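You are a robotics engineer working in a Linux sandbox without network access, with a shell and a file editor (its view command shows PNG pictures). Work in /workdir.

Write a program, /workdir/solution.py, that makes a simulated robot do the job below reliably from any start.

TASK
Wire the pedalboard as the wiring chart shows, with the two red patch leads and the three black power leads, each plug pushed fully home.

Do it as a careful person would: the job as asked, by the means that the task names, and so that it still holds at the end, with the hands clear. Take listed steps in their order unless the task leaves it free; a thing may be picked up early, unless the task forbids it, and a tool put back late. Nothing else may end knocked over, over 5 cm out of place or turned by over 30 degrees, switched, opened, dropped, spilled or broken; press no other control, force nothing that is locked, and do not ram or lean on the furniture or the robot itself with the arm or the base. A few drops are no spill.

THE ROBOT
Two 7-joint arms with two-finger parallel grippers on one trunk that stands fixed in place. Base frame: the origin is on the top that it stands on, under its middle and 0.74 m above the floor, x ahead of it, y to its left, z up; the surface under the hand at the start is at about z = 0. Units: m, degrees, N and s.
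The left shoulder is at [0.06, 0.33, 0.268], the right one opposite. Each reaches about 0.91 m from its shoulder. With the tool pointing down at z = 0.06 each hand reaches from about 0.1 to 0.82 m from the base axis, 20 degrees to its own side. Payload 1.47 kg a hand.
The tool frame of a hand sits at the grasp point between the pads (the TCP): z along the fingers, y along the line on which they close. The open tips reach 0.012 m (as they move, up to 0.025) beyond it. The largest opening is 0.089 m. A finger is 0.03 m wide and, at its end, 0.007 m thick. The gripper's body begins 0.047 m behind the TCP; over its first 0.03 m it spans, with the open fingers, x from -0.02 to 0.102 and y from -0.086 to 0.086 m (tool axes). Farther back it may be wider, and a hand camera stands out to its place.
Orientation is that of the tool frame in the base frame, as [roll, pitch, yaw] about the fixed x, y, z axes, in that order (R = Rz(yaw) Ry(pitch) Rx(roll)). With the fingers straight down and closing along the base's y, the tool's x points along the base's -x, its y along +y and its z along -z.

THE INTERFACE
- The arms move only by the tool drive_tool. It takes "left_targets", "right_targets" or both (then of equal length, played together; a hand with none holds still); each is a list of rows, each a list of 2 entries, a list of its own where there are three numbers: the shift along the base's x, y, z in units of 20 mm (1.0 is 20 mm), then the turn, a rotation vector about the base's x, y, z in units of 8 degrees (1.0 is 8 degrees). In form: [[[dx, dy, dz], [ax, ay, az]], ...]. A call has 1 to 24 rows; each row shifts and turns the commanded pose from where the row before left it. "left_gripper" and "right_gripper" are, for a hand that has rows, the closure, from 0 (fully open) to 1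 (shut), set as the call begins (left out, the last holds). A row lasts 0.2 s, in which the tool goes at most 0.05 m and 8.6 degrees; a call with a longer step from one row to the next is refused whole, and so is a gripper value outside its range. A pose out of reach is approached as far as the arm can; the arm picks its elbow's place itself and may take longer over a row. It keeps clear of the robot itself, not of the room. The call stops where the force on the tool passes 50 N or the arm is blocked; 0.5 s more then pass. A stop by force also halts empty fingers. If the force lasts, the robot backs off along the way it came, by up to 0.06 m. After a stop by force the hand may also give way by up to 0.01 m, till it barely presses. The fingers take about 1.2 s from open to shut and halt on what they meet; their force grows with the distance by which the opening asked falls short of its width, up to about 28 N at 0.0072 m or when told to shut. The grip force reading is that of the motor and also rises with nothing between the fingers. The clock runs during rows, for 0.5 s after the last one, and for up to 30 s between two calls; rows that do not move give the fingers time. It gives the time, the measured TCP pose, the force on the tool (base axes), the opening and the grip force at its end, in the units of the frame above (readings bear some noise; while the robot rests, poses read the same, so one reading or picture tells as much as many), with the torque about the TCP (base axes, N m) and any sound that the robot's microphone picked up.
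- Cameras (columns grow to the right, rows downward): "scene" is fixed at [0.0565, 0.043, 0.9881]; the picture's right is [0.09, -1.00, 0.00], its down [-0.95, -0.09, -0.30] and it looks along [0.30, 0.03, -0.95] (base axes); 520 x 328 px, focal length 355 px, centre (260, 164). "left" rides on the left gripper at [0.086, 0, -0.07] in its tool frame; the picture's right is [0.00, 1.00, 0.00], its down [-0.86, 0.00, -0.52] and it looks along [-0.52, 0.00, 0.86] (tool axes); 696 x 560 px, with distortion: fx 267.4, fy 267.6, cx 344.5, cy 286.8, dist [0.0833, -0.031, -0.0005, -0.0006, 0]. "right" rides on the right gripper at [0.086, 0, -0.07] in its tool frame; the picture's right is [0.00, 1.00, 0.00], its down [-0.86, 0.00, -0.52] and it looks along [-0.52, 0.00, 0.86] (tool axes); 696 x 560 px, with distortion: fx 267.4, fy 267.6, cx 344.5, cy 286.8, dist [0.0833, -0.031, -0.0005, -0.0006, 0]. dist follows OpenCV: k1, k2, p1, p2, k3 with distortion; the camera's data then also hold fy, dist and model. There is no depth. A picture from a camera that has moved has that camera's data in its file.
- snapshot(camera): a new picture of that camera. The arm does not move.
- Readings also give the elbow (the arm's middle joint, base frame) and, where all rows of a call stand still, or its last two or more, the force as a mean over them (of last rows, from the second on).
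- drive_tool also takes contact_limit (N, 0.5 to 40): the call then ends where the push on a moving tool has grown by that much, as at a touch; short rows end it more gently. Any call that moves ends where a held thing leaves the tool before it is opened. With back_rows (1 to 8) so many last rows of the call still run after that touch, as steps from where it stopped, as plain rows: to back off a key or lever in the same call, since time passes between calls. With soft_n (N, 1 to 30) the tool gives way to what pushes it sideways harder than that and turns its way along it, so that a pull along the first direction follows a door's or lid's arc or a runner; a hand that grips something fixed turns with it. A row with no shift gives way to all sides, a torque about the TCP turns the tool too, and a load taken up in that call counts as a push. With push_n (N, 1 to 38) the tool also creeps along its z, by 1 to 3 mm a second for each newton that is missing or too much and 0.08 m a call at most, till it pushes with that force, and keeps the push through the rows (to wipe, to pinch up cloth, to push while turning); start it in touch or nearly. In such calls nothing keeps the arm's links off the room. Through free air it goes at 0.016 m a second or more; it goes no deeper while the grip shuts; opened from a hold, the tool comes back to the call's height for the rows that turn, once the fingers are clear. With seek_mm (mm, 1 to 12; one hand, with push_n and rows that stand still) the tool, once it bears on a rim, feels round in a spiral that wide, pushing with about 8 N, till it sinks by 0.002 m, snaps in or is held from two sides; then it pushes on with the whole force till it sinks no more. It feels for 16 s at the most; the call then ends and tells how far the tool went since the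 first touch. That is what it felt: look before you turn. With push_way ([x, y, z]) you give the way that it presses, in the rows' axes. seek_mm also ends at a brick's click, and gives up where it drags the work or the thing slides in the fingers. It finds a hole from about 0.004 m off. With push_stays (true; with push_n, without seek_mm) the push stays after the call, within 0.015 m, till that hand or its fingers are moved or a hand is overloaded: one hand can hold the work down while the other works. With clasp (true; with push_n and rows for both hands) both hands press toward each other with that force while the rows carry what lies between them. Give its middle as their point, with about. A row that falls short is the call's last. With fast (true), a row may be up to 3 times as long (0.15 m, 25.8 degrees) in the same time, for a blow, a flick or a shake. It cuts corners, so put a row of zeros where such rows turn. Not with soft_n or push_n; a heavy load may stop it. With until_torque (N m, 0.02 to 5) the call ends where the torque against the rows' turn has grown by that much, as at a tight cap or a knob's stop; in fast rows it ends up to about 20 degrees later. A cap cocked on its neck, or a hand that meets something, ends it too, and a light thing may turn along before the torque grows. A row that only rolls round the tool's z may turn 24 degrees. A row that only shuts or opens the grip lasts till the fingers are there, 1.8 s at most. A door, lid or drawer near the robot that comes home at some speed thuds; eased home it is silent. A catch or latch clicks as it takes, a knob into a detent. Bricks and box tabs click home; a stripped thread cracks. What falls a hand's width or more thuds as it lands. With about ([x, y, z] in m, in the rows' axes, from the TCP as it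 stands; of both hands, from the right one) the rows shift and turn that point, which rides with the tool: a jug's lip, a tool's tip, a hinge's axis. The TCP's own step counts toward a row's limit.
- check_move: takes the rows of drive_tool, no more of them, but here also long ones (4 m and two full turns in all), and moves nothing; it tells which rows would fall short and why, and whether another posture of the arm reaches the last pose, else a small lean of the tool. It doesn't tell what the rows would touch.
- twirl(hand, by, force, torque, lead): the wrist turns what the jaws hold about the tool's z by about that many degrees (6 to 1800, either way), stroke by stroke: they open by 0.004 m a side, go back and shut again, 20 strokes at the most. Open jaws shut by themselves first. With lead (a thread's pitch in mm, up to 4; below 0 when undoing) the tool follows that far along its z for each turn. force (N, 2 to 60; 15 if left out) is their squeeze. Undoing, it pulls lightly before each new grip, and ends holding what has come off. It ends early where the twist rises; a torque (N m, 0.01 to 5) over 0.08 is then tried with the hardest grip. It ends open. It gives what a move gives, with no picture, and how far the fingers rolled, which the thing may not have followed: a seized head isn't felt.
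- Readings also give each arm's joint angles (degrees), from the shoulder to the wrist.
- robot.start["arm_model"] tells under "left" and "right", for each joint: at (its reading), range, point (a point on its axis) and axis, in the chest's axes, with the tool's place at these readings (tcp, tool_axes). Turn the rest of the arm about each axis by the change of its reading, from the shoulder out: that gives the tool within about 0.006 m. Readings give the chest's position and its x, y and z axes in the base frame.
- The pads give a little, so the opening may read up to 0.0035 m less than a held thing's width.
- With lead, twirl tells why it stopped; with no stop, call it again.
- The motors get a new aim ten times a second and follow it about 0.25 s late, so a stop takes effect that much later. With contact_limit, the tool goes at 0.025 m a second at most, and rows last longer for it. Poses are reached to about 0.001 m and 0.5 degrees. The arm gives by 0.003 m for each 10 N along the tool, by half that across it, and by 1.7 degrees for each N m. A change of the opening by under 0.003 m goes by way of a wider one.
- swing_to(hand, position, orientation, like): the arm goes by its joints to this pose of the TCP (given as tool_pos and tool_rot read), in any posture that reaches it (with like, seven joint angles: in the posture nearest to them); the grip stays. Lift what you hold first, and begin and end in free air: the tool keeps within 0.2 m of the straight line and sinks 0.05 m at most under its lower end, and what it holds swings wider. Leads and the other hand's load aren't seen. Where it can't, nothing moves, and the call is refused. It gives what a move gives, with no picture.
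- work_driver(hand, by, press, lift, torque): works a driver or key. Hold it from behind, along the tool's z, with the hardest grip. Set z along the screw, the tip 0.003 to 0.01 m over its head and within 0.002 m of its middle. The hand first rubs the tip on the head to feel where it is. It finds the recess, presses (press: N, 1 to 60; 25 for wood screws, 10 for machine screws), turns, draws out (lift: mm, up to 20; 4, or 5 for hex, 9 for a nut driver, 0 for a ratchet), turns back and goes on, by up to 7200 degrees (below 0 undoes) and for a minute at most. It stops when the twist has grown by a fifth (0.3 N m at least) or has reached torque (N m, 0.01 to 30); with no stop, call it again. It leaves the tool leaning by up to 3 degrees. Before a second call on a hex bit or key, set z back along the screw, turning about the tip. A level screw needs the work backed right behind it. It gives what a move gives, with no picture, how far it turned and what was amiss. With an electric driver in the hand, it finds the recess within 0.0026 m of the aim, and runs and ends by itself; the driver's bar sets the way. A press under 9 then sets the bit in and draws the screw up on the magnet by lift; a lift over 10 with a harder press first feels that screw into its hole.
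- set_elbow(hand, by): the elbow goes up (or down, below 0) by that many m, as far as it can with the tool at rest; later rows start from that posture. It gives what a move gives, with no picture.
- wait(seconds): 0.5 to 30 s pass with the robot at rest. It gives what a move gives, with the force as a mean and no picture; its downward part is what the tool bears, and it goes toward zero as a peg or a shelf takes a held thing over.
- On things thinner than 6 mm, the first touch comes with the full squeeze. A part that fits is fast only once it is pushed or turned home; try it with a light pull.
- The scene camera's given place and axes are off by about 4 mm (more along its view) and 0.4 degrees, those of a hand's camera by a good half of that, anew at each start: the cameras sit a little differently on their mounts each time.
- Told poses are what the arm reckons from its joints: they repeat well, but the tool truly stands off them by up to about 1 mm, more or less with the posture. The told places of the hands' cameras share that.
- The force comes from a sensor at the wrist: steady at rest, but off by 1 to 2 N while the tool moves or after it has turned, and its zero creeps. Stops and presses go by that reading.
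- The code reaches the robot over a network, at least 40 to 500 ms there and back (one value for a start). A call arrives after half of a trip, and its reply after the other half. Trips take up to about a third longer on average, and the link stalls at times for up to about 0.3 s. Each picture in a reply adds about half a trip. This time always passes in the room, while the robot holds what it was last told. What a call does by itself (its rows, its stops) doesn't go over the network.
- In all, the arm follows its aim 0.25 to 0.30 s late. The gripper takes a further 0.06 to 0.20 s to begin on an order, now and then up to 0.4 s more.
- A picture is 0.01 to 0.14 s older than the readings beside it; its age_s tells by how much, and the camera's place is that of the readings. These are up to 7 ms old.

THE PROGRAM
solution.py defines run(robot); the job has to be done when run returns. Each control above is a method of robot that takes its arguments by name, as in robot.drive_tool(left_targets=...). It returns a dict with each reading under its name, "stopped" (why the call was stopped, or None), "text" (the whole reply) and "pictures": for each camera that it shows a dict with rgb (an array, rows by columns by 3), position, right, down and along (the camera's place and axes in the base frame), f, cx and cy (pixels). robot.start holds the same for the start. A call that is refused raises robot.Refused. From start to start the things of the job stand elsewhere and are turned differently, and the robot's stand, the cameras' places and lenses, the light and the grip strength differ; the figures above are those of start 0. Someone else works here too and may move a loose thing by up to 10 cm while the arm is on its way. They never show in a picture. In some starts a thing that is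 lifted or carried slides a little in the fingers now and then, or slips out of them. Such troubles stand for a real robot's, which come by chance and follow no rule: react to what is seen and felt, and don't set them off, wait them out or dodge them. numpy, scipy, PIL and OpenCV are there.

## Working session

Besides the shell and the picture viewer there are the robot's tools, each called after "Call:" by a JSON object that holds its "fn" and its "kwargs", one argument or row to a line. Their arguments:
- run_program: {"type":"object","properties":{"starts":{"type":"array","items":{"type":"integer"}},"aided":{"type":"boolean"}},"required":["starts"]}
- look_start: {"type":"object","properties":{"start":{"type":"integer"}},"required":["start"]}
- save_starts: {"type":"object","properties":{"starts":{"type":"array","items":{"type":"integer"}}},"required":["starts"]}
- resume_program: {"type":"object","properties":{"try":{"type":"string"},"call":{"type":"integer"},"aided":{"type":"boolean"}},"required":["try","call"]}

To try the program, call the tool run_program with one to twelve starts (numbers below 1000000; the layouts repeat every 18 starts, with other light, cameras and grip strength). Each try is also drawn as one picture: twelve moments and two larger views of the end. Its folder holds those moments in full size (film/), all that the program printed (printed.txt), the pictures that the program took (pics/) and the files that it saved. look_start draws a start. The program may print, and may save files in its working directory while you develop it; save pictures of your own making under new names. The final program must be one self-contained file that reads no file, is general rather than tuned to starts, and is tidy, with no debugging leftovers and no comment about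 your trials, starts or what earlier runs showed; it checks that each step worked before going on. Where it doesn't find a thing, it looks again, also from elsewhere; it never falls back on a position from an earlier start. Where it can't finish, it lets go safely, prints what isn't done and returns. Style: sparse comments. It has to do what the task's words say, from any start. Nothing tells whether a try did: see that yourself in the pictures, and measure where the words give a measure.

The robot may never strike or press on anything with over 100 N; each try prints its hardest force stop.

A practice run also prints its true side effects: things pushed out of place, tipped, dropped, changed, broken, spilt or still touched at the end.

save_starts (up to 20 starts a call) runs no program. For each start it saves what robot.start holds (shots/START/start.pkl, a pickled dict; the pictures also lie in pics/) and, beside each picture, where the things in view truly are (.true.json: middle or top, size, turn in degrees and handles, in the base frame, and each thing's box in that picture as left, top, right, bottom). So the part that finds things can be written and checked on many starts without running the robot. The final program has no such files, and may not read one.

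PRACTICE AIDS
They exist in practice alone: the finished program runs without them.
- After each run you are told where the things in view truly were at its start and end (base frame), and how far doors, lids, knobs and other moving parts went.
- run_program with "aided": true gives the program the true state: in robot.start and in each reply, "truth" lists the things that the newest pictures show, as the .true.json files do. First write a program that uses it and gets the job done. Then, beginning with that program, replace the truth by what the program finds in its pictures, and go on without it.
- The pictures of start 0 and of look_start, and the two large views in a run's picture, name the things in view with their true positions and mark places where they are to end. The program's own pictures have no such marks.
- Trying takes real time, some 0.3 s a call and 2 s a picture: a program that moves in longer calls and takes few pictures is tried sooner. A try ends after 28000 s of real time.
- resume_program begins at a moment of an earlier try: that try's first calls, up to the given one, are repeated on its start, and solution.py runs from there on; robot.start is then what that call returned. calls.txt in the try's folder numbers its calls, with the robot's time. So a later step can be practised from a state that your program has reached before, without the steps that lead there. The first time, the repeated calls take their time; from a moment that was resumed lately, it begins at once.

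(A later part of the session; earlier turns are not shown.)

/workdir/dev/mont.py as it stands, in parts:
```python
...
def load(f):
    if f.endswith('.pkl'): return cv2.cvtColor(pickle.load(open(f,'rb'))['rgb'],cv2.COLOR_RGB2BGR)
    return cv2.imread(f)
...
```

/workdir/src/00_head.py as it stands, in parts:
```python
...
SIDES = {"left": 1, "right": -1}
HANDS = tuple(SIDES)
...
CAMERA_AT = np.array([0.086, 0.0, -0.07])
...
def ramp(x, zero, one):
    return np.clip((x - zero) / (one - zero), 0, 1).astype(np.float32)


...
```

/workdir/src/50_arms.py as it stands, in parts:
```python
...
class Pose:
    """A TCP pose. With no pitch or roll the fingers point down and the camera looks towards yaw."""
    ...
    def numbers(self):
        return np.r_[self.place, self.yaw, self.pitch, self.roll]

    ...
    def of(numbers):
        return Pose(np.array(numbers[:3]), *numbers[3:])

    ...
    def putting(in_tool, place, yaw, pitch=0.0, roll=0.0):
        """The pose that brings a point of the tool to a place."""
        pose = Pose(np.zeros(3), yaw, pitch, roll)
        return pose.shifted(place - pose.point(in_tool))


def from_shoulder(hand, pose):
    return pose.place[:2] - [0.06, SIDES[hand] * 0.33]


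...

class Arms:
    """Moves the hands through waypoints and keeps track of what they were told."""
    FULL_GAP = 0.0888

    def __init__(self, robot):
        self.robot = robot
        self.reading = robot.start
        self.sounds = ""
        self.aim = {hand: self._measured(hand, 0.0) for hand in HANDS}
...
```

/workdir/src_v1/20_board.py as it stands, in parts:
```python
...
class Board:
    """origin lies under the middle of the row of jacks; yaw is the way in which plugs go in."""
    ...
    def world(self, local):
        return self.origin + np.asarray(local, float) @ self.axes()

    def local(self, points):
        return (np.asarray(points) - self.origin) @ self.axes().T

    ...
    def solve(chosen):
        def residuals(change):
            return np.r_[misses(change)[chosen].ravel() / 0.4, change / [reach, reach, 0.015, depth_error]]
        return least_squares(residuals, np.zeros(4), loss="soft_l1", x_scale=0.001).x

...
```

```bash
cd /workdir && cat dev/kin.py dev/lib.py dev/wrap.py dev/brief.py dev/build.sh dev/mont.py; cat /tmp/plan.py; ls runs; python -c "
import pickle
s=pickle.load(open('shots/0/start.pkl','rb'))
print(s.keys())
import pprint
pprint.pprint(s['arm_model'],width=200)
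print(s['text'])
"
```

```text
exec(open('/workdir/dev/lib.py').read())
import re
M=L('shots/0/start.pkl')['arm_model']
def fk(hand,q):
    m=M[hand]; R=np.eye(3); t=np.zeros(3); P=[];A=[]
    for p,a,d in zip(m['point'],m['axis'],np.radians(np.subtract(q,m['at']))):
        p=np.array(p);a=np.array(a)/np.linalg.norm(a); P.append(R@p+t+[0,0,.268]);A.append(R@a)
        Q=Rotation.from_rotvec(a*d).as_matrix(); t=t+R@(p-Q@p); R=R@Q
    return R@m['tcp']+t+[0,0,.268],R@np.array(m['tool_axes']).T,np.array(P),np.array(A)
def track(hand,q,pos,rot,n=20,W=np.ones(7)):
    q=np.array(q,float); p0,R0,_,_=fk(hand,q); rv=(rot*Rotation.from_matrix(R0).inv()).as_rotvec()
    for k in range(1,n+1):
        pt=p0+(pos-p0)*k/n; Rt=Rotation.from_rotvec(rv*k/n)*Rotation.from_matrix(R0)
        for _ in range(2):
            p,R,P,A=fk(hand,q); J=np.r_[np.cross(A,p-P).T,A.T]*W
            q+=np.degrees(W*np.linalg.lstsq(J,np.r_[pt-p,(Rt*Rotation.from_matrix(R).inv()).as_rotvec()],rcond=None)[0])
    return q
def calls(run):
    for l in open(run+'/log.txt'):
        m=re.match(r'\s+\[(\d+)\] (\d+)s (\S+) ([lr]) (\[.*?\]) (\[.*?\]) J(\[.*?\])',l)
        if m: yield int(m[1]),int(m[2]),m[3],{'l':'left','r':'right'}[m[4]],np.array(eval(m[5]))/1000,Rotation.from_euler('xyz',eval(m[6]),degrees=True),np.array(eval(m[7])),l
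import glob,json,pickle,sys,time,os
import numpy as np, cv2
sys.path.insert(0,'/workdir/dev')
from mont import mont
for f in sorted(glob.glob('/workdir/src/*.py')): exec(compile(open(f).read(),f,'exec'),globals())
def L(f): return pickle.load(open(f,'rb'))
def bgr(a): return np.ascontiguousarray(np.clip(a,0,255).astype(np.uint8)[...,::-1])
def poly(im,uv,c,closed=False,w=1): cv2.polylines(im,[np.round(np.asarray(uv)*16).astype(np.int32).reshape(-1,1,2)],closed,c,w,cv2.LINE_AA,4)
def draw_board(im,v,B):
    for b in range(4):
        m=box_middle(b); poly(im,v.project(B.world([(0,m-.049,.064),(0,m+.049,.064),(.11,m+.049,.064),(.11,m-.049,.064)])),(0,255,0),True)
def LP(f):
    p=L(f)
    if 'png' in p: p['rgb']=cv2.imdecode(p['png'],1)
    return p
def LV(f,shift=np.zeros(3)):
    p=LP(f); v=View(p,p['state'][p['hand']+'_finger_gap'],shift); v.p=p; return v
def draw_plug(im,v,p,c=(0,255,0)):
    s=beside(p.yaw)*p.kind.radius
    poly(im,v.project(np.array([p.front+s,p.at(-p.kind.body)+s,p.at(-p.kind.body)-s,p.front-s,p.at(p.kind.pin)])),c,True)
    u=v.project(p.middle); cv2.putText(im,'%.2f'%p.score,(int(u[0])-12,int(u[1])-9),0,0.35,c)
def true_plugs(T,kind):
    nm='patch plug' if kind is PATCH else 'power plug'
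    return [np.array(t['centre']) for t in T if t['name']==nm]
def centre_of(p): return p.at((p.kind.pin-p.kind.body-p.kind.relief)/2)
def note(*a): print(*a)


# ---- development logging ----
import pickle as _pk, time as _tm, sys as _sys, traceback as _tb
_lf=open('log.txt','w',buffering=1)
def note(*a): print(*a,file=_lf)
def _r3(x): return [round(float(v),1) for v in x]
class _Log:
    def __init__(s,robot):
        s._r=robot; s.start=robot.start; s.Refused=robot.Refused; s.n=0; s.last=robot.start; s.truth=robot.start.get('truth')
    def snapshot(s,camera):
        r=s._r.snapshot(camera=camera); s.n+=1
        p=dict(r['pictures'][camera]); p['png']=cv2.imencode('.png',p.pop('rgb'))[1]
        p['state']={k:v for k,v in s.last.items() if k not in('pictures','text','arm_model','truth')}
        p['truth']=s.truth=r.get('truth'); p['hand']=camera
        f=_sys._getframe(1); p['shift']=getattr(f.f_locals.get('self'),'camera_shift',{}).get(camera)
        f=f.f_back
        if f.f_code.co_name=='look_from': f=f.f_back
        if f.f_code.co_name=='<listcomp>': f=f.f_back
        p['where']=f.f_code.co_name
        job=f.f_locals.get('self'); b=getattr(job,'board',None)
        p['board']=None if b is None else (b.origin,b.yaw); p['seated']={j:k.name for j,k in getattr(job,'seated',{}).items()}
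        _pk.dump(p,open('p%03d_%s.pkl'%(s.n,p['where'].strip('_')),'wb'))
        note('   [%d] snapshot %s %s'%(s.n,camera,p['where']))
        return r
    def check_move(s,**k):
        r=s._r.check_move(**k); s.n+=1; note('   [%d] check'%s.n,list(k),repr(r.get('text'))[:400]); return r
    def __getattr__(s,name):
        def call(**k):
            r=getattr(s._r,name)(**k); s.n+=1; s.last=r
            hs=[h for h in('left','right') if h+'_targets' in k or k.get('hand')==h]
            ex=[l for l in r['text'].split('\n') if not l.startswith(('left_','right_','chest','time','left joints','right joints'))]
            f=_sys._getframe(1)
            while f.f_code.co_name in('go','move','grip'): f=f.f_back
            note('   [%d] %.0fs %s'%(s.n,r['time_s'],f.f_code.co_name),*['%s %s %s J%s F%s g%.1f'%(h[0],_r3(np.array(r[h+'_tool_pos'])*1000),r[h+'_tool_rot'],str([round(j) for j in r[h+'_joint angles']]).replace(' ',''),r[h+'_wrist_force'],r[h+'_finger_gap']*1000) for h in hs],' | '.join(ex)[:300])
            return r
        return call
_run=run
def run(robot):
    t=_tm.time(); c=_tm.process_time()
    try: _run(_Log(robot))
    except Exception:
        note(_tb.format_exc()); raise
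    finally: note('real',round(_tm.time()-t),'cpu',round(_tm.process_time()-c))
import sys,re
# condensed log: python dev/brief.py run [from] [to]
L=open(sys.argv[1]+'/log.txt').read().splitlines()
a=int(sys.argv[2]) if len(sys.argv)>2 else 0; b=int(sys.argv[3]) if len(sys.argv)>3 else 10**9
n=0; push=[]
for l in L:
    m=re.match(r'\s+\[(\d+)\]',l)
    if m: n=int(m.group(1))
    if not a<=n<=b: continue
    if l.startswith('push '):
        v=[float(x) for x in re.findall(r'-?\d+\.?\d*',l)]; push.append(v); continue
    if 'push_home' in l:
        if 'heard' in l or 'stopped' in l: push.append(l[l.index(' g')+1:].split(' ',1)[1])
        continue
    if push:
        print('  push',' '.join(p if isinstance(p,str) else '%.0f:%.0f'%(p[0],-p[3]) for p in push),'| end',[p for p in push if not isinstance(p,str)][-1][1:3],'side max',max(max(abs(p[4]),abs(p[5])) for p in push if not isinstance(p,str))); push=[]
    if m:
        if 'heard' in l or 'stopped' in l or 'short' in l: print(l.strip()[:230])
    elif l.startswith('lead'):
        if '-l' in sys.argv: print(l)
    else: print('%d'%n,l[:200])
cd /workdir && cat src/*.py dev/wrap.py > solution.py && python -m py_compile solution.py && rm -rf __pycache__
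import sys,cv2,numpy as np,pickle
def load(f):
    if f.endswith('.pkl'): return cv2.cvtColor(pickle.load(open(f,'rb'))['rgb'],cv2.COLOR_RGB2BGR)
    return cv2.imread(f)
def mont(ims,cols,out,scale=1):
    h=max(i.shape[0] for i in ims); w=max(i.shape[1] for i in ims)
    ims=[cv2.copyMakeBorder(i,0,h-i.shape[0],0,w-i.shape[1],cv2.BORDER_CONSTANT) for i in ims]
    while len(ims)%cols: ims.append(np.zeros_like(ims[0]))
    m=np.vstack([np.hstack(ims[r:r+cols]) for r in range(0,len(ims),cols)])
    if scale!=1: m=cv2.resize(m,None,fx=scale,fy=scale,interpolation=cv2.INTER_AREA if scale<1 else cv2.INTER_CUBIC)
    cv2.imwrite(out,m)
if __name__=='__main__':
    mont([load(f) for f in sys.argv[4:]],int(sys.argv[2]),sys.argv[1],float(sys.argv[3]))
exec(open('/workdir/dev/lib.py').read())
class FA: pass
for f in sorted(glob.glob('runs/005_start*/p006*')):
    v=LV(f); t=[t for t in v.p['truth'] if t['name']=='pedalboard'][0]; yaw=np.radians(t['yaw']+90)
    B=Board((np.array(t['centre'])-0.057*heading(yaw))*[1,1,0],yaw); B=fit_board([v],B)[0]
    J=Job.__new__(Job); J.board=B; J.seated={}; J.leads=[]; J.views=[v]; J.entries=[]; J.attempts=[]
    J.links=[(POWER,1,6),(POWER,4,8),(POWER,7,10),(PATCH,2,9),(PATCH,3,11)]
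    J.look_from=lambda *a,**k: v
    print('== layout',int(f.split('start')[1].split('/')[0])%18)
    n=note; note=lambda *a:None
    t=time.time(); J.find_leads(); note=n; t1=time.time()
    lead,jack=J.next_move()
    gs=[(np.round(B.local(e.middle)[:2]*1000).astype(int).tolist(),g) for l in J.leads for e in l.ends if e is not None for g in [J.grip_for(e)] if g.risk>0.2]
    print('  special',[(p,round(g.risk,2),g.back,round(g.opening,3),g.poses and (round(1000*(g.poses[0].place-g.poses[-1].place)@heading(g.poses[0].yaw)),round(np.degrees(g.poses[0].roll)))) for p,g in gs])
    print('  ->',lead.kind.name,jack,lead.ends[0] and np.round(B.local(lead.ends[0].middle)*1000),'%.1f %.1f s'%(t1-t,time.time()-t1))
002_start0
003_start0
004_start0
005_start19
005_start20
005_start21
005_start23
005_start24
005_start25
005_start27
005_start29
005_start30
005_start32
005_start33
005_start34
006_start0
007_start21
007_start30
008_start21
008_start30
dict_keys(['stopped', 'text', 'time_s', 'left_tool_pos', 'left_tool_rot', 'left_wrist_force', 'left_ft_torque', 'left_finger_gap', 'left_grip_force', 'left_joint angles', 'left_elbow', 'right_tool_pos', 'right_tool_rot', 'right_wrist_force', 'right_ft_torque', 'right_finger_gap', 'right_grip_force', 'right_joint angles', 'right_elbow', 'chest position', 'chest axes', 'pictures', 'arm_model'])
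{'left': {'at': [61.64, -29.08, -24.09, 124.12, -11.53, 82.93, -138.25],
          'axis': [[0.0, 0.0, -1.0], [0.88, 0.475, 0.0], [0.2309, -0.4277, -0.874], [0.6339, 0.7475, -0.1984], [-0.7406, 0.6606, 0.123], [0.6657, 0.7462, 0.0001], [-0.0001, 0.0, 1.0]],
          'point': [[0.06, 0.33, 0.0], [0.06, 0.33, 0.0], [-0.0076, 0.4553, 0.2561], [0.0311, 0.4286, 0.2794], [0.302, 0.2077, 0.3126], [0.302, 0.2077, 0.3126], [0.3588, 0.1571, 0.2156]],
          'range': [[-175.0, 175.0], [-116.0, 118.0], [-175.0, 175.0], [-3.0, 181.0], [-175.0, 175.0], [-95.0, 178.0], [-175.0, 175.0]],
          'slides': [False, False, False, False, False, False, False],
          'tcp': [0.3588, 0.1571, 0.0658],
          'tool_axes': [[-1.0, -0.0002, -0.0001], [-0.0002, 1.0, 0.0], [0.0001, 0.0, -1.0]]},
 'right': {'at': [61.37, -29.93, -23.21, 119.1, -11.36, 88.67, -139.04],
           'axis': [[0.0, 0.0, 1.0], [-0.8777, 0.4791, 0.0], [-0.239, -0.4379, 0.8667], [-0.6431, 0.7401, 0.1966], [0.7519, 0.6589, -0.0208], [-0.6591, 0.7521, -0.0003], [0.0019, 0.0013, -1.0]],
           'point': [[0.06, -0.33, 0.0], [0.06, -0.33, 0.0], [-0.01, -0.4583, 0.254], [0.0282, -0.4315, 0.278], [0.2969, -0.2163, 0.3469], [0.2969, -0.2163, 0.3469], [0.3543, -0.166, 0.2501]],
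           'range': [[-175.0, 175.0], [-116.0, 118.0], [-175.0, 175.0], [-3.0, 181.0], [-175.0, 175.0], [-95.0, 178.0], [-175.0, 175.0]],
           'slides': [False, False, False, False, False, False, False],
           'tcp': [0.3546, -0.1658, 0.1003],
           'tool_axes': [[-1.0, -0.0047, -0.002], [-0.0047, 1.0, 0.0013], [0.0019, 0.0013, -1.0]]}}
time_s: 0.0
left_tool_pos: [0.3588, 0.1572, 0.3337]
left_tool_rot: [-180.0, 0.0, 180.0]
left_wrist_force: [0.0, 0.0, 0.0]
left_ft_torque: [0.0, 0.0, 0.0]
left_finger_gap: 0.0888
left_grip_force: 0.1
left_joint angles: [61.6, -29.1, -24.1, 124.1, -11.5, 82.9, -138.3]
left_elbow: [0.0308, 0.4291, 0.547]
right_tool_pos: [0.3547, -0.1657, 0.3681]
right_tool_rot: [179.9, 0.1, -179.7]
right_wrist_force: [0.0, 0.0, 0.0]
right_ft_torque: [0.0, 0.0, 0.0]
right_finger_gap: 0.0888
right_grip_force: 0.1
right_joint angles: [61.4, -29.9, -23.2, 119.1, -11.4, 88.7, -139.0]
right_elbow: [0.0281, -0.4319, 0.5461]
chest position: [-0.0, -0.0, 0.268]
chest axes: [[1.0, 0.0, 0.0], [0.0, 1.0, 0.0], [0.0, 0.0, 1.0]]
```

```bash
cd /workdir && cat dev/exp.py; ls runs/008_start30 runs/008_start30/film | head -60; grep -h "check" runs/00[5-8]*/log.txt | grep -v "All\|all " | cut -c1-330 | sort | uniq | head -20
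```

```text
def run(robot):
    A=Arms(robot); D=np.radians
    park={'left':Pose(np.array([.25,.38,.30]),0.),'right':Pose(np.array([.25,-.38,.30]),0.)}
    A.go({h:[park[h]] for h in HANDS},{'left':0.02,'right':0.02})
    def chk(h,*poses):
        course=[A.aim[h]]
        for g in poses:
            s=course[-1]; n=max(1,int(np.ceil(abs(g.yaw-s.yaw)/1.0)))
            course+=[Pose.of(s.numbers()+(g.numbers()-s.numbers())*(k+1)/n) for k in range(n)]
        r=robot.check_move(**{h+'_targets':A._rows(course)})
        return r
    r=chk('right',Pose(np.array([.35,-.2,.03]),D(-90))); note(r)
    r=chk('right',Pose(np.array([.35,.2,.03]),D(120))); note(r)
    r=chk('left',Pose(np.array([.6,-.5,.03]),D(0))); note(r)
    for h,x,y in (('right',.087,-.086),('right',.117,.021),('right',.2,.0),('right',.4,.0),('right',.4,.2),('right',.3,.15),('left',.46,.36),('left',.48,.19),('left',.3,.02),('left',.2,-.08),('left',.4,-.2),('left',.4,0),('left',.117,.021)):
        for yaw in (-135,-90,-45,0,45,90,135):
            if h=='left' and yaw==-135 or h=='right' and yaw==135: continue
            note('CASE',h,x,y,yaw); chk(h,Pose(np.array([x,y,.12]),D(yaw)),Pose(np.array([x,y,.027]),D(yaw)))
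runs/008_start30:
calls.txt
film
film.png
log.txt
p004_find_board.pkl
p006_find_board.pkl
p008_read_links.pkl
p010_set_camera.pkl
p012_set_camera.pkl
p015_set_camera.pkl
p017_set_camera.pkl
p019_set_camera.pkl
p021_overview.pkl
p025_pick_up.pkl
p029_overview.pkl
p032_pick_up.pkl
p039_sight_jack.pkl
p067_overview.pkl
p069_find_board.pkl
p071_find_board.pkl
p073_overview.pkl
p075_find_leads.pkl
p077_find_leads.pkl
p084_overview.pkl
p091_overview.pkl
p098_overview.pkl
p105_overview.pkl
p118_overview.pkl
p121_pick_up.pkl
p125_overview.pkl
p128_pick_up.pkl
p132_overview.pkl
p135_pick_up.pkl
p139_overview.pkl
p146_overview.pkl
p153_overview.pkl
p160_overview.pkl
p167_overview.pkl
p174_overview.pkl
p181_overview.pkl
p188_overview.pkl
p195_overview.pkl
p202_overview.pkl
p209_overview.pkl
p216_overview.pkl
p223_overview.pkl
p230_overview.pkl
p237_overview.pkl
p244_overview.pkl
p251_overview.pkl
p258_overview.pkl
p265_overview.pkl
p272_overview.pkl
p279_overview.pkl
p286_overview.pkl
p293_overview.pkl
p305_overview.pkl
p308_pick_up.pkl
p315_sight_jack.pkl
   [103] check ['right_targets'] 'every row is in reach'
   [108] check ['right_targets'] 'every row is in reach'
   [119] check ['right_targets'] 'every row is in reach'
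   [11] check ['right_targets'] 'every row is in reach'
   [126] check ['left_targets'] 'every row is in reach'
   [126] check ['right_targets'] 'every row is in reach'
   [12] check ['right_targets'] 'every row is in reach'
   [131] check ['right_targets'] 'every row is in reach'
   [133] check ['right_targets'] 'every row is in reach'
   [135] check ['right_targets'] 'every row is in reach'
   [13] check ['right_targets'] 'every row is in reach'
   [140] check ['right_targets'] 'every row is in reach'
   [145] check ['right_targets'] 'every row is in reach'
   [149] check ['left_targets'] 'every row is in reach'
   [150] check ['right_targets'] 'every row is in reach'
   [155] check ['right_targets'] 'every row is in reach'
   [15] check ['right_targets'] 'every row is in reach'
   [16] check ['right_targets'] 'every row is in reach'
   [170] check ['left_targets'] 'every row is in reach'
   [17] check ['right_targets'] 'every row is in reach'
```

```bash
cd /workdir && grep -h "check" runs/00[2-8]*/log.txt | grep -v "every row" | cut -c1-420 | sed 's/\[[0-9]*\] //' | sort | uniq | head -14; grep -h -A1 CASE runs/006_start0/log.txt | head -6
```

```text
   check ['left_targets'] "left hand would fall short: row 2 (row 2: the arm would meet the robot's body; short by 0.019 m and 0.0 degrees; no clear posture reaches the last pose from here; it does with the tool turned by [-15.0, 0.0, 0.0] degrees about the base axes)"
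   check ['left_targets'] "left hand would fall short: row 2, 3, 4, 5 (row 2: the arm would meet the robot's body; short by 0.008 m and 6.0 degrees; another posture of the arm reaches the last pose)"
   check ['left_targets'] "left hand would fall short: row 2, 3, 4, 5 (row 2: the arm would meet the robot's body; short by 0.009 m and 7.0 degrees; another posture of the arm reaches the last pose)"
   check ['left_targets'] "left hand would fall short: row 2, 3, 4, 5 (row 2: the arm would meet the robot's body; short by 0.017 m and 11.0 degrees; another posture of the arm reaches the last pose)"
   check ['left_targets'] "left hand would fall short: row 2, 3, 4, 5 (row 2: the arm would meet the robot's body; short by 0.017 m and 12.0 degrees; another posture of the arm reaches the last pose)"
   check ['left_targets'] "left hand would fall short: row 2, 3, 4, 5 (row 2: the arm would meet the robot's body; short by 0.019 m and 13.0 degrees; another posture of the arm reaches the last pose)"
   check ['left_targets'] "left hand would fall short: row 2, 3, 4, 5, 6 (row 2: the arm would meet the robot's body; short by 0.162 m and 2.0 degrees; another posture of the arm reaches the last pose)"
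   check ['left_targets'] "left hand would fall short: row 2, 3, 4, 5, 6, 7, 8 (row 2: the arm would meet the robot's body; short by 0.015 m and 27.0 degrees; another posture of the arm reaches the last pose)"
   check ['left_targets'] "left hand would fall short: row 4 (row 4: the arm would meet the robot's body; short by 0.025 m and 0.0 degrees; another posture of the arm reaches the last pose)"
   check ['left_targets'] "left hand would fall short: row 5 (row 5: the arm would meet the robot's body; short by 0.05 m and 0.0 degrees; another posture of the arm reaches the last pose)"
   check ['left_targets'] "left hand would fall short: row 5 (row 5: the arm would meet the robot's body; short by 0.059 m and 0.0 degrees; another posture of the arm reaches the last pose)"
   check ['left_targets'] "left hand would fall short: row 5 (row 5: the arm would meet the robot's body; short by 0.06 m and 0.0 degrees; another posture of the arm reaches the last pose)"
   check ['left_targets'] "left hand would fall short: row 5 (row 5: the arm would meet the robot's body; short by 0.07 m and 0.0 degrees; another posture of the arm reaches the last pose)"
   check ['left_targets'] "left hand would fall short: row 5 (row 5: the arm would meet the robot's body; short by 0.08 m and 0.0 degrees; another posture of the arm reaches the last pose)"
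CASE right 0.087 -0.086 -135
   [5] check ['right_targets'] 'every row is in reach'
CASE right 0.087 -0.086 -90
   [6] check ['right_targets'] 'every row is in reach'
CASE right 0.087 -0.086 -45
   [7] check ['right_targets'] "right hand would fall short: row 2 (row 2: the arm would meet the robot's body; short by 0.016 m and 0.0 degrees; no clear posture reaches the last pose from here; it does with the tool turned by [0.0, 15.0, 0.0] degrees about the base axes)"
```

View /workdir/runs/008_start30/film.png

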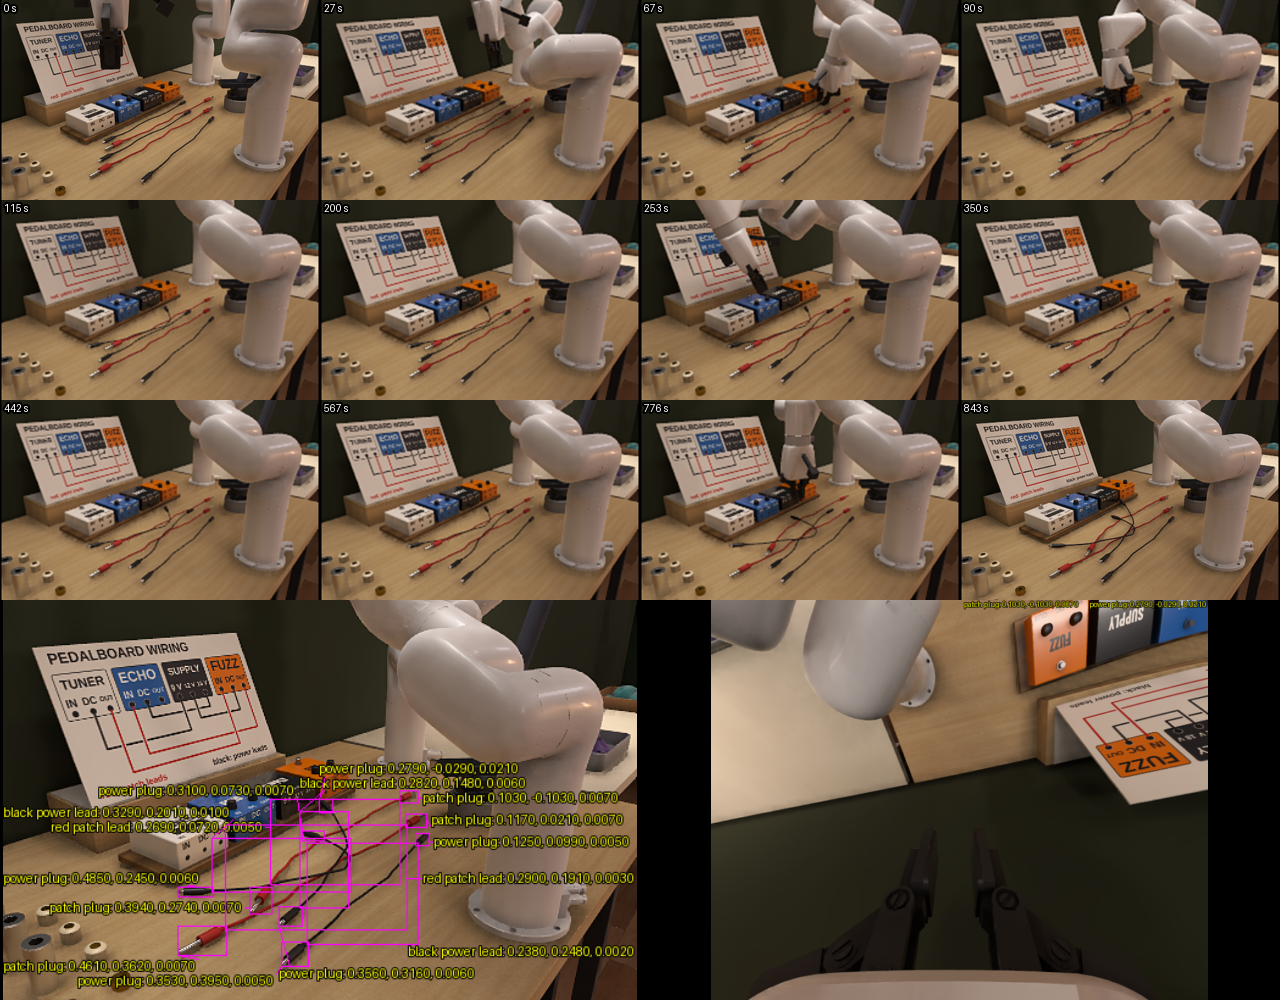

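```bash
cd /workdir && python - <<'E'
import re,numpy as np
L=open('runs/006_start0/log.txt').read().splitlines()
for a,b in zip(L,L[1:]):
    if a.startswith('CASE'):
        _,h,x,y,yaw=a.split(); x,y,yaw=float(x),float(y),float(yaw)
        s=1 if h=='left' else -1
        cam=np.array([x,y])-0.086*np.array([np.cos(np.radians(yaw)),np.sin(np.radians(yaw))])
        turn=s*(yaw-np.degrees(np.arctan2(y-s*.33,x-.06)))
        if 'every' in b and min(np.hypot(x,y),np.hypot(*cam))>0.2 and turn>0: continue
        print(h[0],x,y,yaw,'turn %.0f tcp-pole %.3f cam-pole %.3f'%(turn,np.hypot(x,y),np.hypot(*cam)),'OK' if 'every' in b else re.sub(r'.*?\(row \d+: ','',b)[:110])
E
```

```text
r 0.087 -0.086 -135.0 turn 219 tcp-pole 0.122 cam-pole 0.150 OK
r 0.087 -0.086 -90.0 turn 174 tcp-pole 0.122 cam-pole 0.087 OK
r 0.087 -0.086 -45.0 turn 129 tcp-pole 0.122 cam-pole 0.036 the arm would meet the robot's body; short by 0.016 m and 0.0 degrees; no clear posture reaches the last pose 
r 0.087 -0.086 0.0 turn 84 tcp-pole 0.122 cam-pole 0.086 OK
r 0.087 -0.086 45.0 turn 39 tcp-pole 0.122 cam-pole 0.149 the arm would meet the robot's body; short by 0.277 m and 33.0 degrees; another posture of the arm reaches the
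r 0.087 -0.086 90.0 turn -6 tcp-pole 0.122 cam-pole 0.193 the arm would meet the robot's body; short by 0.086 m and 20.0 degrees; another posture of the arm reaches the
r 0.117 0.021 -135.0 turn 216 tcp-pole 0.119 cam-pole 0.196 OK
r 0.117 0.021 -90.0 turn 171 tcp-pole 0.119 cam-pole 0.159 OK
r 0.117 0.021 -45.0 turn 126 tcp-pole 0.119 cam-pole 0.099 OK
r 0.117 0.021 0.0 turn 81 tcp-pole 0.119 cam-pole 0.037 the arm would meet the robot's body; short by 0.02 m and 0.0 degrees; no clear posture reaches the last pose f
r 0.117 0.021 45.0 turn 36 tcp-pole 0.119 cam-pole 0.069 OK
r 0.117 0.021 90.0 turn -9 tcp-pole 0.119 cam-pole 0.134 OK
r 0.2 0.0 -135.0 turn 202 tcp-pole 0.200 cam-pole 0.268 OK
r 0.2 0.0 -90.0 turn 157 tcp-pole 0.200 cam-pole 0.218 OK
r 0.2 0.0 -45.0 turn 112 tcp-pole 0.200 cam-pole 0.152 OK
r 0.2 0.0 0.0 turn 67 tcp-pole 0.200 cam-pole 0.114 OK
r 0.2 0.0 45.0 turn 22 tcp-pole 0.200 cam-pole 0.152 OK
r 0.2 0.0 90.0 turn -23 tcp-pole 0.200 cam-pole 0.218 OK
r 0.4 0.0 45.0 turn -1 tcp-pole 0.400 cam-pole 0.345 OK
r 0.4 0.0 90.0 turn -46 tcp-pole 0.400 cam-pole 0.409 joint 7 at its end (1 is at the shoulder); short by 0.005 m and 1.0 degrees; another posture of the arm reache
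r 0.4 0.2 90.0 turn -33 tcp-pole 0.447 cam-pole 0.416 joint 1 at its end (1 is at the shoulder); short by 0.082 m and 11.0 degrees; another posture of the arm reach
r 0.3 0.15 90.0 turn -27 tcp-pole 0.335 cam-pole 0.307 joint 1 at its end (1 is at the shoulder); short by 0.026 m and 4.0 degrees; another posture of the arm reache
l 0.46 0.36 -90.0 turn -94 tcp-pole 0.584 cam-pole 0.641 joint 2, 7 at its end (1 is at the shoulder); short by 0.104 m and 34.0 degrees; another posture of the arm re
l 0.46 0.36 -45.0 turn -49 tcp-pole 0.584 cam-pole 0.580 joint 7 at its end (1 is at the shoulder); short by 0.057 m and 0.0 degrees; another posture of the arm reache
l 0.46 0.36 0.0 turn -4 tcp-pole 0.584 cam-pole 0.519 OK
l 0.48 0.19 -90.0 turn -72 tcp-pole 0.516 cam-pole 0.554 joint 2, 7 at its end (1 is at the shoulder); short by 0.078 m and 20.0 degrees; another posture of the arm re
l 0.48 0.19 -45.0 turn -27 tcp-pole 0.516 cam-pole 0.488 OK
l 0.3 0.02 -90.0 turn -38 tcp-pole 0.301 cam-pole 0.318 OK
l 0.2 -0.08 -90.0 turn -19 tcp-pole 0.215 cam-pole 0.200 OK
l 0.2 -0.08 -45.0 turn 26 tcp-pole 0.215 cam-pole 0.141 OK
l 0.2 -0.08 0.0 turn 71 tcp-pole 0.215 cam-pole 0.139 OK
l 0.2 -0.08 45.0 turn 116 tcp-pole 0.215 cam-pole 0.198 OK
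l 0.4 -0.2 -90.0 turn -33 tcp-pole 0.447 cam-pole 0.416 joint 1 at its end (1 is at the shoulder); short by 0.083 m and 11.0 degrees; another posture of the arm reach
l 0.4 0.0 -90.0 turn -46 tcp-pole 0.400 cam-pole 0.409 joint 7 at its end (1 is at the shoulder); short by 0.081 m and 1.0 degrees; another posture of the arm reache
l 0.4 0.0 -45.0 turn -1 tcp-pole 0.400 cam-pole 0.345 OK
l 0.117 0.021 -90.0 turn -10 tcp-pole 0.119 cam-pole 0.159 OK
l 0.117 0.021 -45.0 turn 35 tcp-pole 0.119 cam-pole 0.099 OK
l 0.117 0.021 0.0 turn 80 tcp-pole 0.119 cam-pole 0.037 the arm would meet the robot's body; short by 0.019 m and 0.0 degrees; no clear posture reaches the last pose 
l 0.117 0.021 45.0 turn 125 tcp-pole 0.119 cam-pole 0.069 OK
l 0.117 0.021 90.0 turn 170 tcp-pole 0.119 cam-pole 0.134 OK
l 0.117 0.021 135.0 turn 215 tcp-pole 0.119 cam-pole 0.182 OK
```

```bash
cd /workdir && cp -r src src_v2 && python - <<'E'
s=open('src/50_arms.py').read()
a=s.index('def from_shoulder'); b=s.index('class Arms')
pose=s[:a]
chain='''def course_through(waypoints, step, turn=0.13):
    course = [waypoints[0]]
    for start, goal in zip(waypoints, waypoints[1:]):
        change = goal.numbers() - start.numbers()
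        count = max(1, int(np.ceil(max(np.linalg.norm(change[:3]) / step, np.linalg.norm(change[3:]) / turn))))
        course += [Pose.of(start.numbers() + change * (k + 1) / count) for k in range(count)]
    return course


class Chain:
    """An arm's kinematics, worked for many postures at once."""

    def __init__(self, start, hand):
        model, chest = start["arm_model"][hand], np.array(start["chest axes"])
        points = start["chest position"] + np.array([*model["point"], model["tcp"]]) @ chest
        self.shoulder, self.links = points[0], np.diff(points, axis=0)
        self.axes = np.array(model["axis"]) @ chest
        self.tool = (np.array(model["tool_axes"]) @ chest).T
        self.at = np.radians(model["at"])
        self.low, self.high = np.radians(model["range"]).T
        self.side = SIDES[hand]

    def _settle(self, joints, pose, rounds):
        """Reaches a pose with the least motion of the joints, as the robot does. Returns the angles, the joints' places and the miss."""
        rotation = pose.rotation().as_matrix()
        for _ in range(rounds):
            steps = Rotation.from_rotvec(((joints - self.at)[..., None] * self.axes).reshape(-1, 3)).as_matrix()
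            turns = list(itertools.accumulate(steps.reshape(-1, 7, 3, 3).swapaxes(0, 1), np.matmul))
            links, axes = (np.einsum("knij,kj->nki", turns, vectors) for vectors in (self.links, self.axes))
            ends = self.shoulder + np.cumsum(links, axis=1)
            jacobian = np.concatenate([np.cross(axes, ends[:, -1:] - ends + links), axes], axis=2)
            twist = Rotation.from_matrix(rotation @ (turns[-1] @ self.tool).swapaxes(1, 2)).as_rotvec()
            miss = np.c_[pose.place - ends[:, -1], twist]
            step = (jacobian @ np.linalg.solve(jacobian.swapaxes(1, 2) @ jacobian + 1e-6 * np.eye(6), miss[..., None]))[..., 0]
            joints = joints + step / np.maximum(np.linalg.norm(step, axis=1, keepdims=True) / 0.4, 1)
        return joints, ends - links, np.linalg.norm(miss, axis=1)

    def _discomfort(self, joints, places, board):
        """High near the joints' ends, with the elbow out to the side, and with the arm near the trunk or behind the board."""
        margin = np.minimum(joints - self.low, self.high - joints).min(axis=-1)
        margin = np.minimum(margin, joints[..., 5] - 0.05)
        elbow, wrist = places[..., 3, :], places[..., 6, :]
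        arm, upper = wrist - self.shoulder, elbow - self.shoulder
        aside = np.cross(arm, upper)[..., 2] / np.linalg.norm(arm[..., :2], axis=-1)
        trunk = np.min([np.linalg.norm((elbow + share * (wrist - elbow))[..., :2], axis=-1) for share in (0, 0.35, 0.7, 1)], axis=0)
        cost = ramp(margin, 0.25, 0.05) + 3 * abs(aside) + 0.2 * abs(joints[..., 2]) + ramp(trunk, 0.17, 0.11)
        barred = (margin < 0.05) | (abs(aside) > 0.22) | (trunk < 0.11)
        if board is not None:
            barred |= board.local(np.stack([elbow, wrist]))[..., 0].max(axis=0) > 0.16
        return cost + OUT_OF_REACH * barred

    def posture(self, waypoints, board):
        """The joint angles from which the arm follows these waypoints with most ease, and what that costs."""
        x, y, _ = waypoints[0].place - self.shoulder
        bearing = self.side * np.arctan2(y, x)
        joints = np.array([(-bearing - swivel, lean, swivel, 2.0, 0, 1.2, self.side * waypoints[0].yaw - bearing - np.pi)
                           for lean in (-0.5, 0, 0.5) for swivel in np.linspace(-1.5, 1.5, 11)])
        states = []
        for pose in course_through(waypoints, 0.04, 0.2):
            states.append(self._settle(states[-1][0] if states else joints, pose, 3 if states else 20))
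        joints, places, misses = map(np.array, zip(*states))
        roll = joints[..., 6]
        roll -= 2 * np.pi * np.round((roll.max(axis=0) + roll.min(axis=0)) / (4 * np.pi))
        costs = (self._discomfort(joints, places, board) + OUT_OF_REACH * (misses > 0.002)).max(axis=0)
        return joints[0, np.argmin(costs)], costs.min()


'''
open('src/48_chain.py','w').write('OUT_OF_REACH = 10\n\n\n'+pose+chain)
open('src/50_arms.py','w').write(s[b:])
E
cat > /tmp/k1.py <<'E'
exec(open('/workdir/dev/lib.py').read())
np.set_printoptions(suppress=True,linewidth=200)
S=L('shots/0/start.pkl'); C={h:Chain(S,h) for h in HANDS}
B=Board(np.array([.43,.02,0]),0.)
for h in HANDS:
  for nm,p in (('park',Pose(np.array([.21,SIDES[h]*.30,.48]),SIDES[h]*0.5)),('find',Pose.putting(CAMERA_AT,np.array([.3,0,.46]),0,np.radians(-8))),('chart',Pose.putting(CAMERA_AT,B.world([-.04,0,.335]),0,np.radians(46))),('over',Pose.putting(CAMERA_AT,B.world([-.055,0,.34]),0,np.radians(-25)))):
    t=time.time(); q,c=C[h].posture([p],B); print(h,nm,np.degrees(q).round(),round(c,2),round(time.time()-t,3))
for r in (.2,.21,.22,.23,.24,.26,.3,.6,.7,.75):
    q,c=C['right'].posture([Pose(np.array([.06+r*.6,-.33+r*.8,.16]),-1.),Pose(np.array([.06+r*.6,-.33+r*.8,.026]),-1.)],B); print(r,np.degrees(q).round(),round(c,2))
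E
python /tmp/k1.py
```

```text
left park [  11.  -50.    0.  112.    0.  118. -140.] 0.0 0.016
left find [  44.    2.   -1.   89.    6.   95. -137.] 0.01 0.015
left chart [  39.  -11.    4.  124.  -48.   41. -107.] 0.03 0.014
left over [  36.   18.   -3.   91.   14.   92. -149.] 0.02 0.014
right park [  11.  -50.   -0.  112.   -0.  118. -140.] 0.0 0.022
right find [  44.    2.   -1.   89.    6.   95. -137.] 0.01 0.015
right chart [  45.   -5.    2.  117.  -49.   45. -103.] 0.01 0.014
right over [  39.   23.   -3.   84.   16.   93. -146.] 0.02 0.015
0.2 [ 53. -58.   0. 171.   0.  67. -70.] 11.0
0.21 [  15.  -66.   36.  167.   34.   76. -100.] 1.51
0.22 [ 29. -55.  24. 167.  21.  67. -88.] 1.26
0.23 [ 53. -48.   0. 167.   0.  62. -70.] 0.91
0.24 [ 53. -45.   0. 165.   0.  60. -70.] 0.74
0.26 [ 53. -39.  -0. 162.  -0.  57. -70.] 0.41
0.3 [ 53. -29.  -0. 156.  -0.  53. -70.] 0.0
0.6 [ 53.  28.  -0.  90.  -0.  62. -70.] 0.0
0.7 [ 53.  57.  -0.  43.   0.  81. -70.] 0.0
0.75 [ 53.  63.  -0.  32.   0.  85. -70.] 10.0
```

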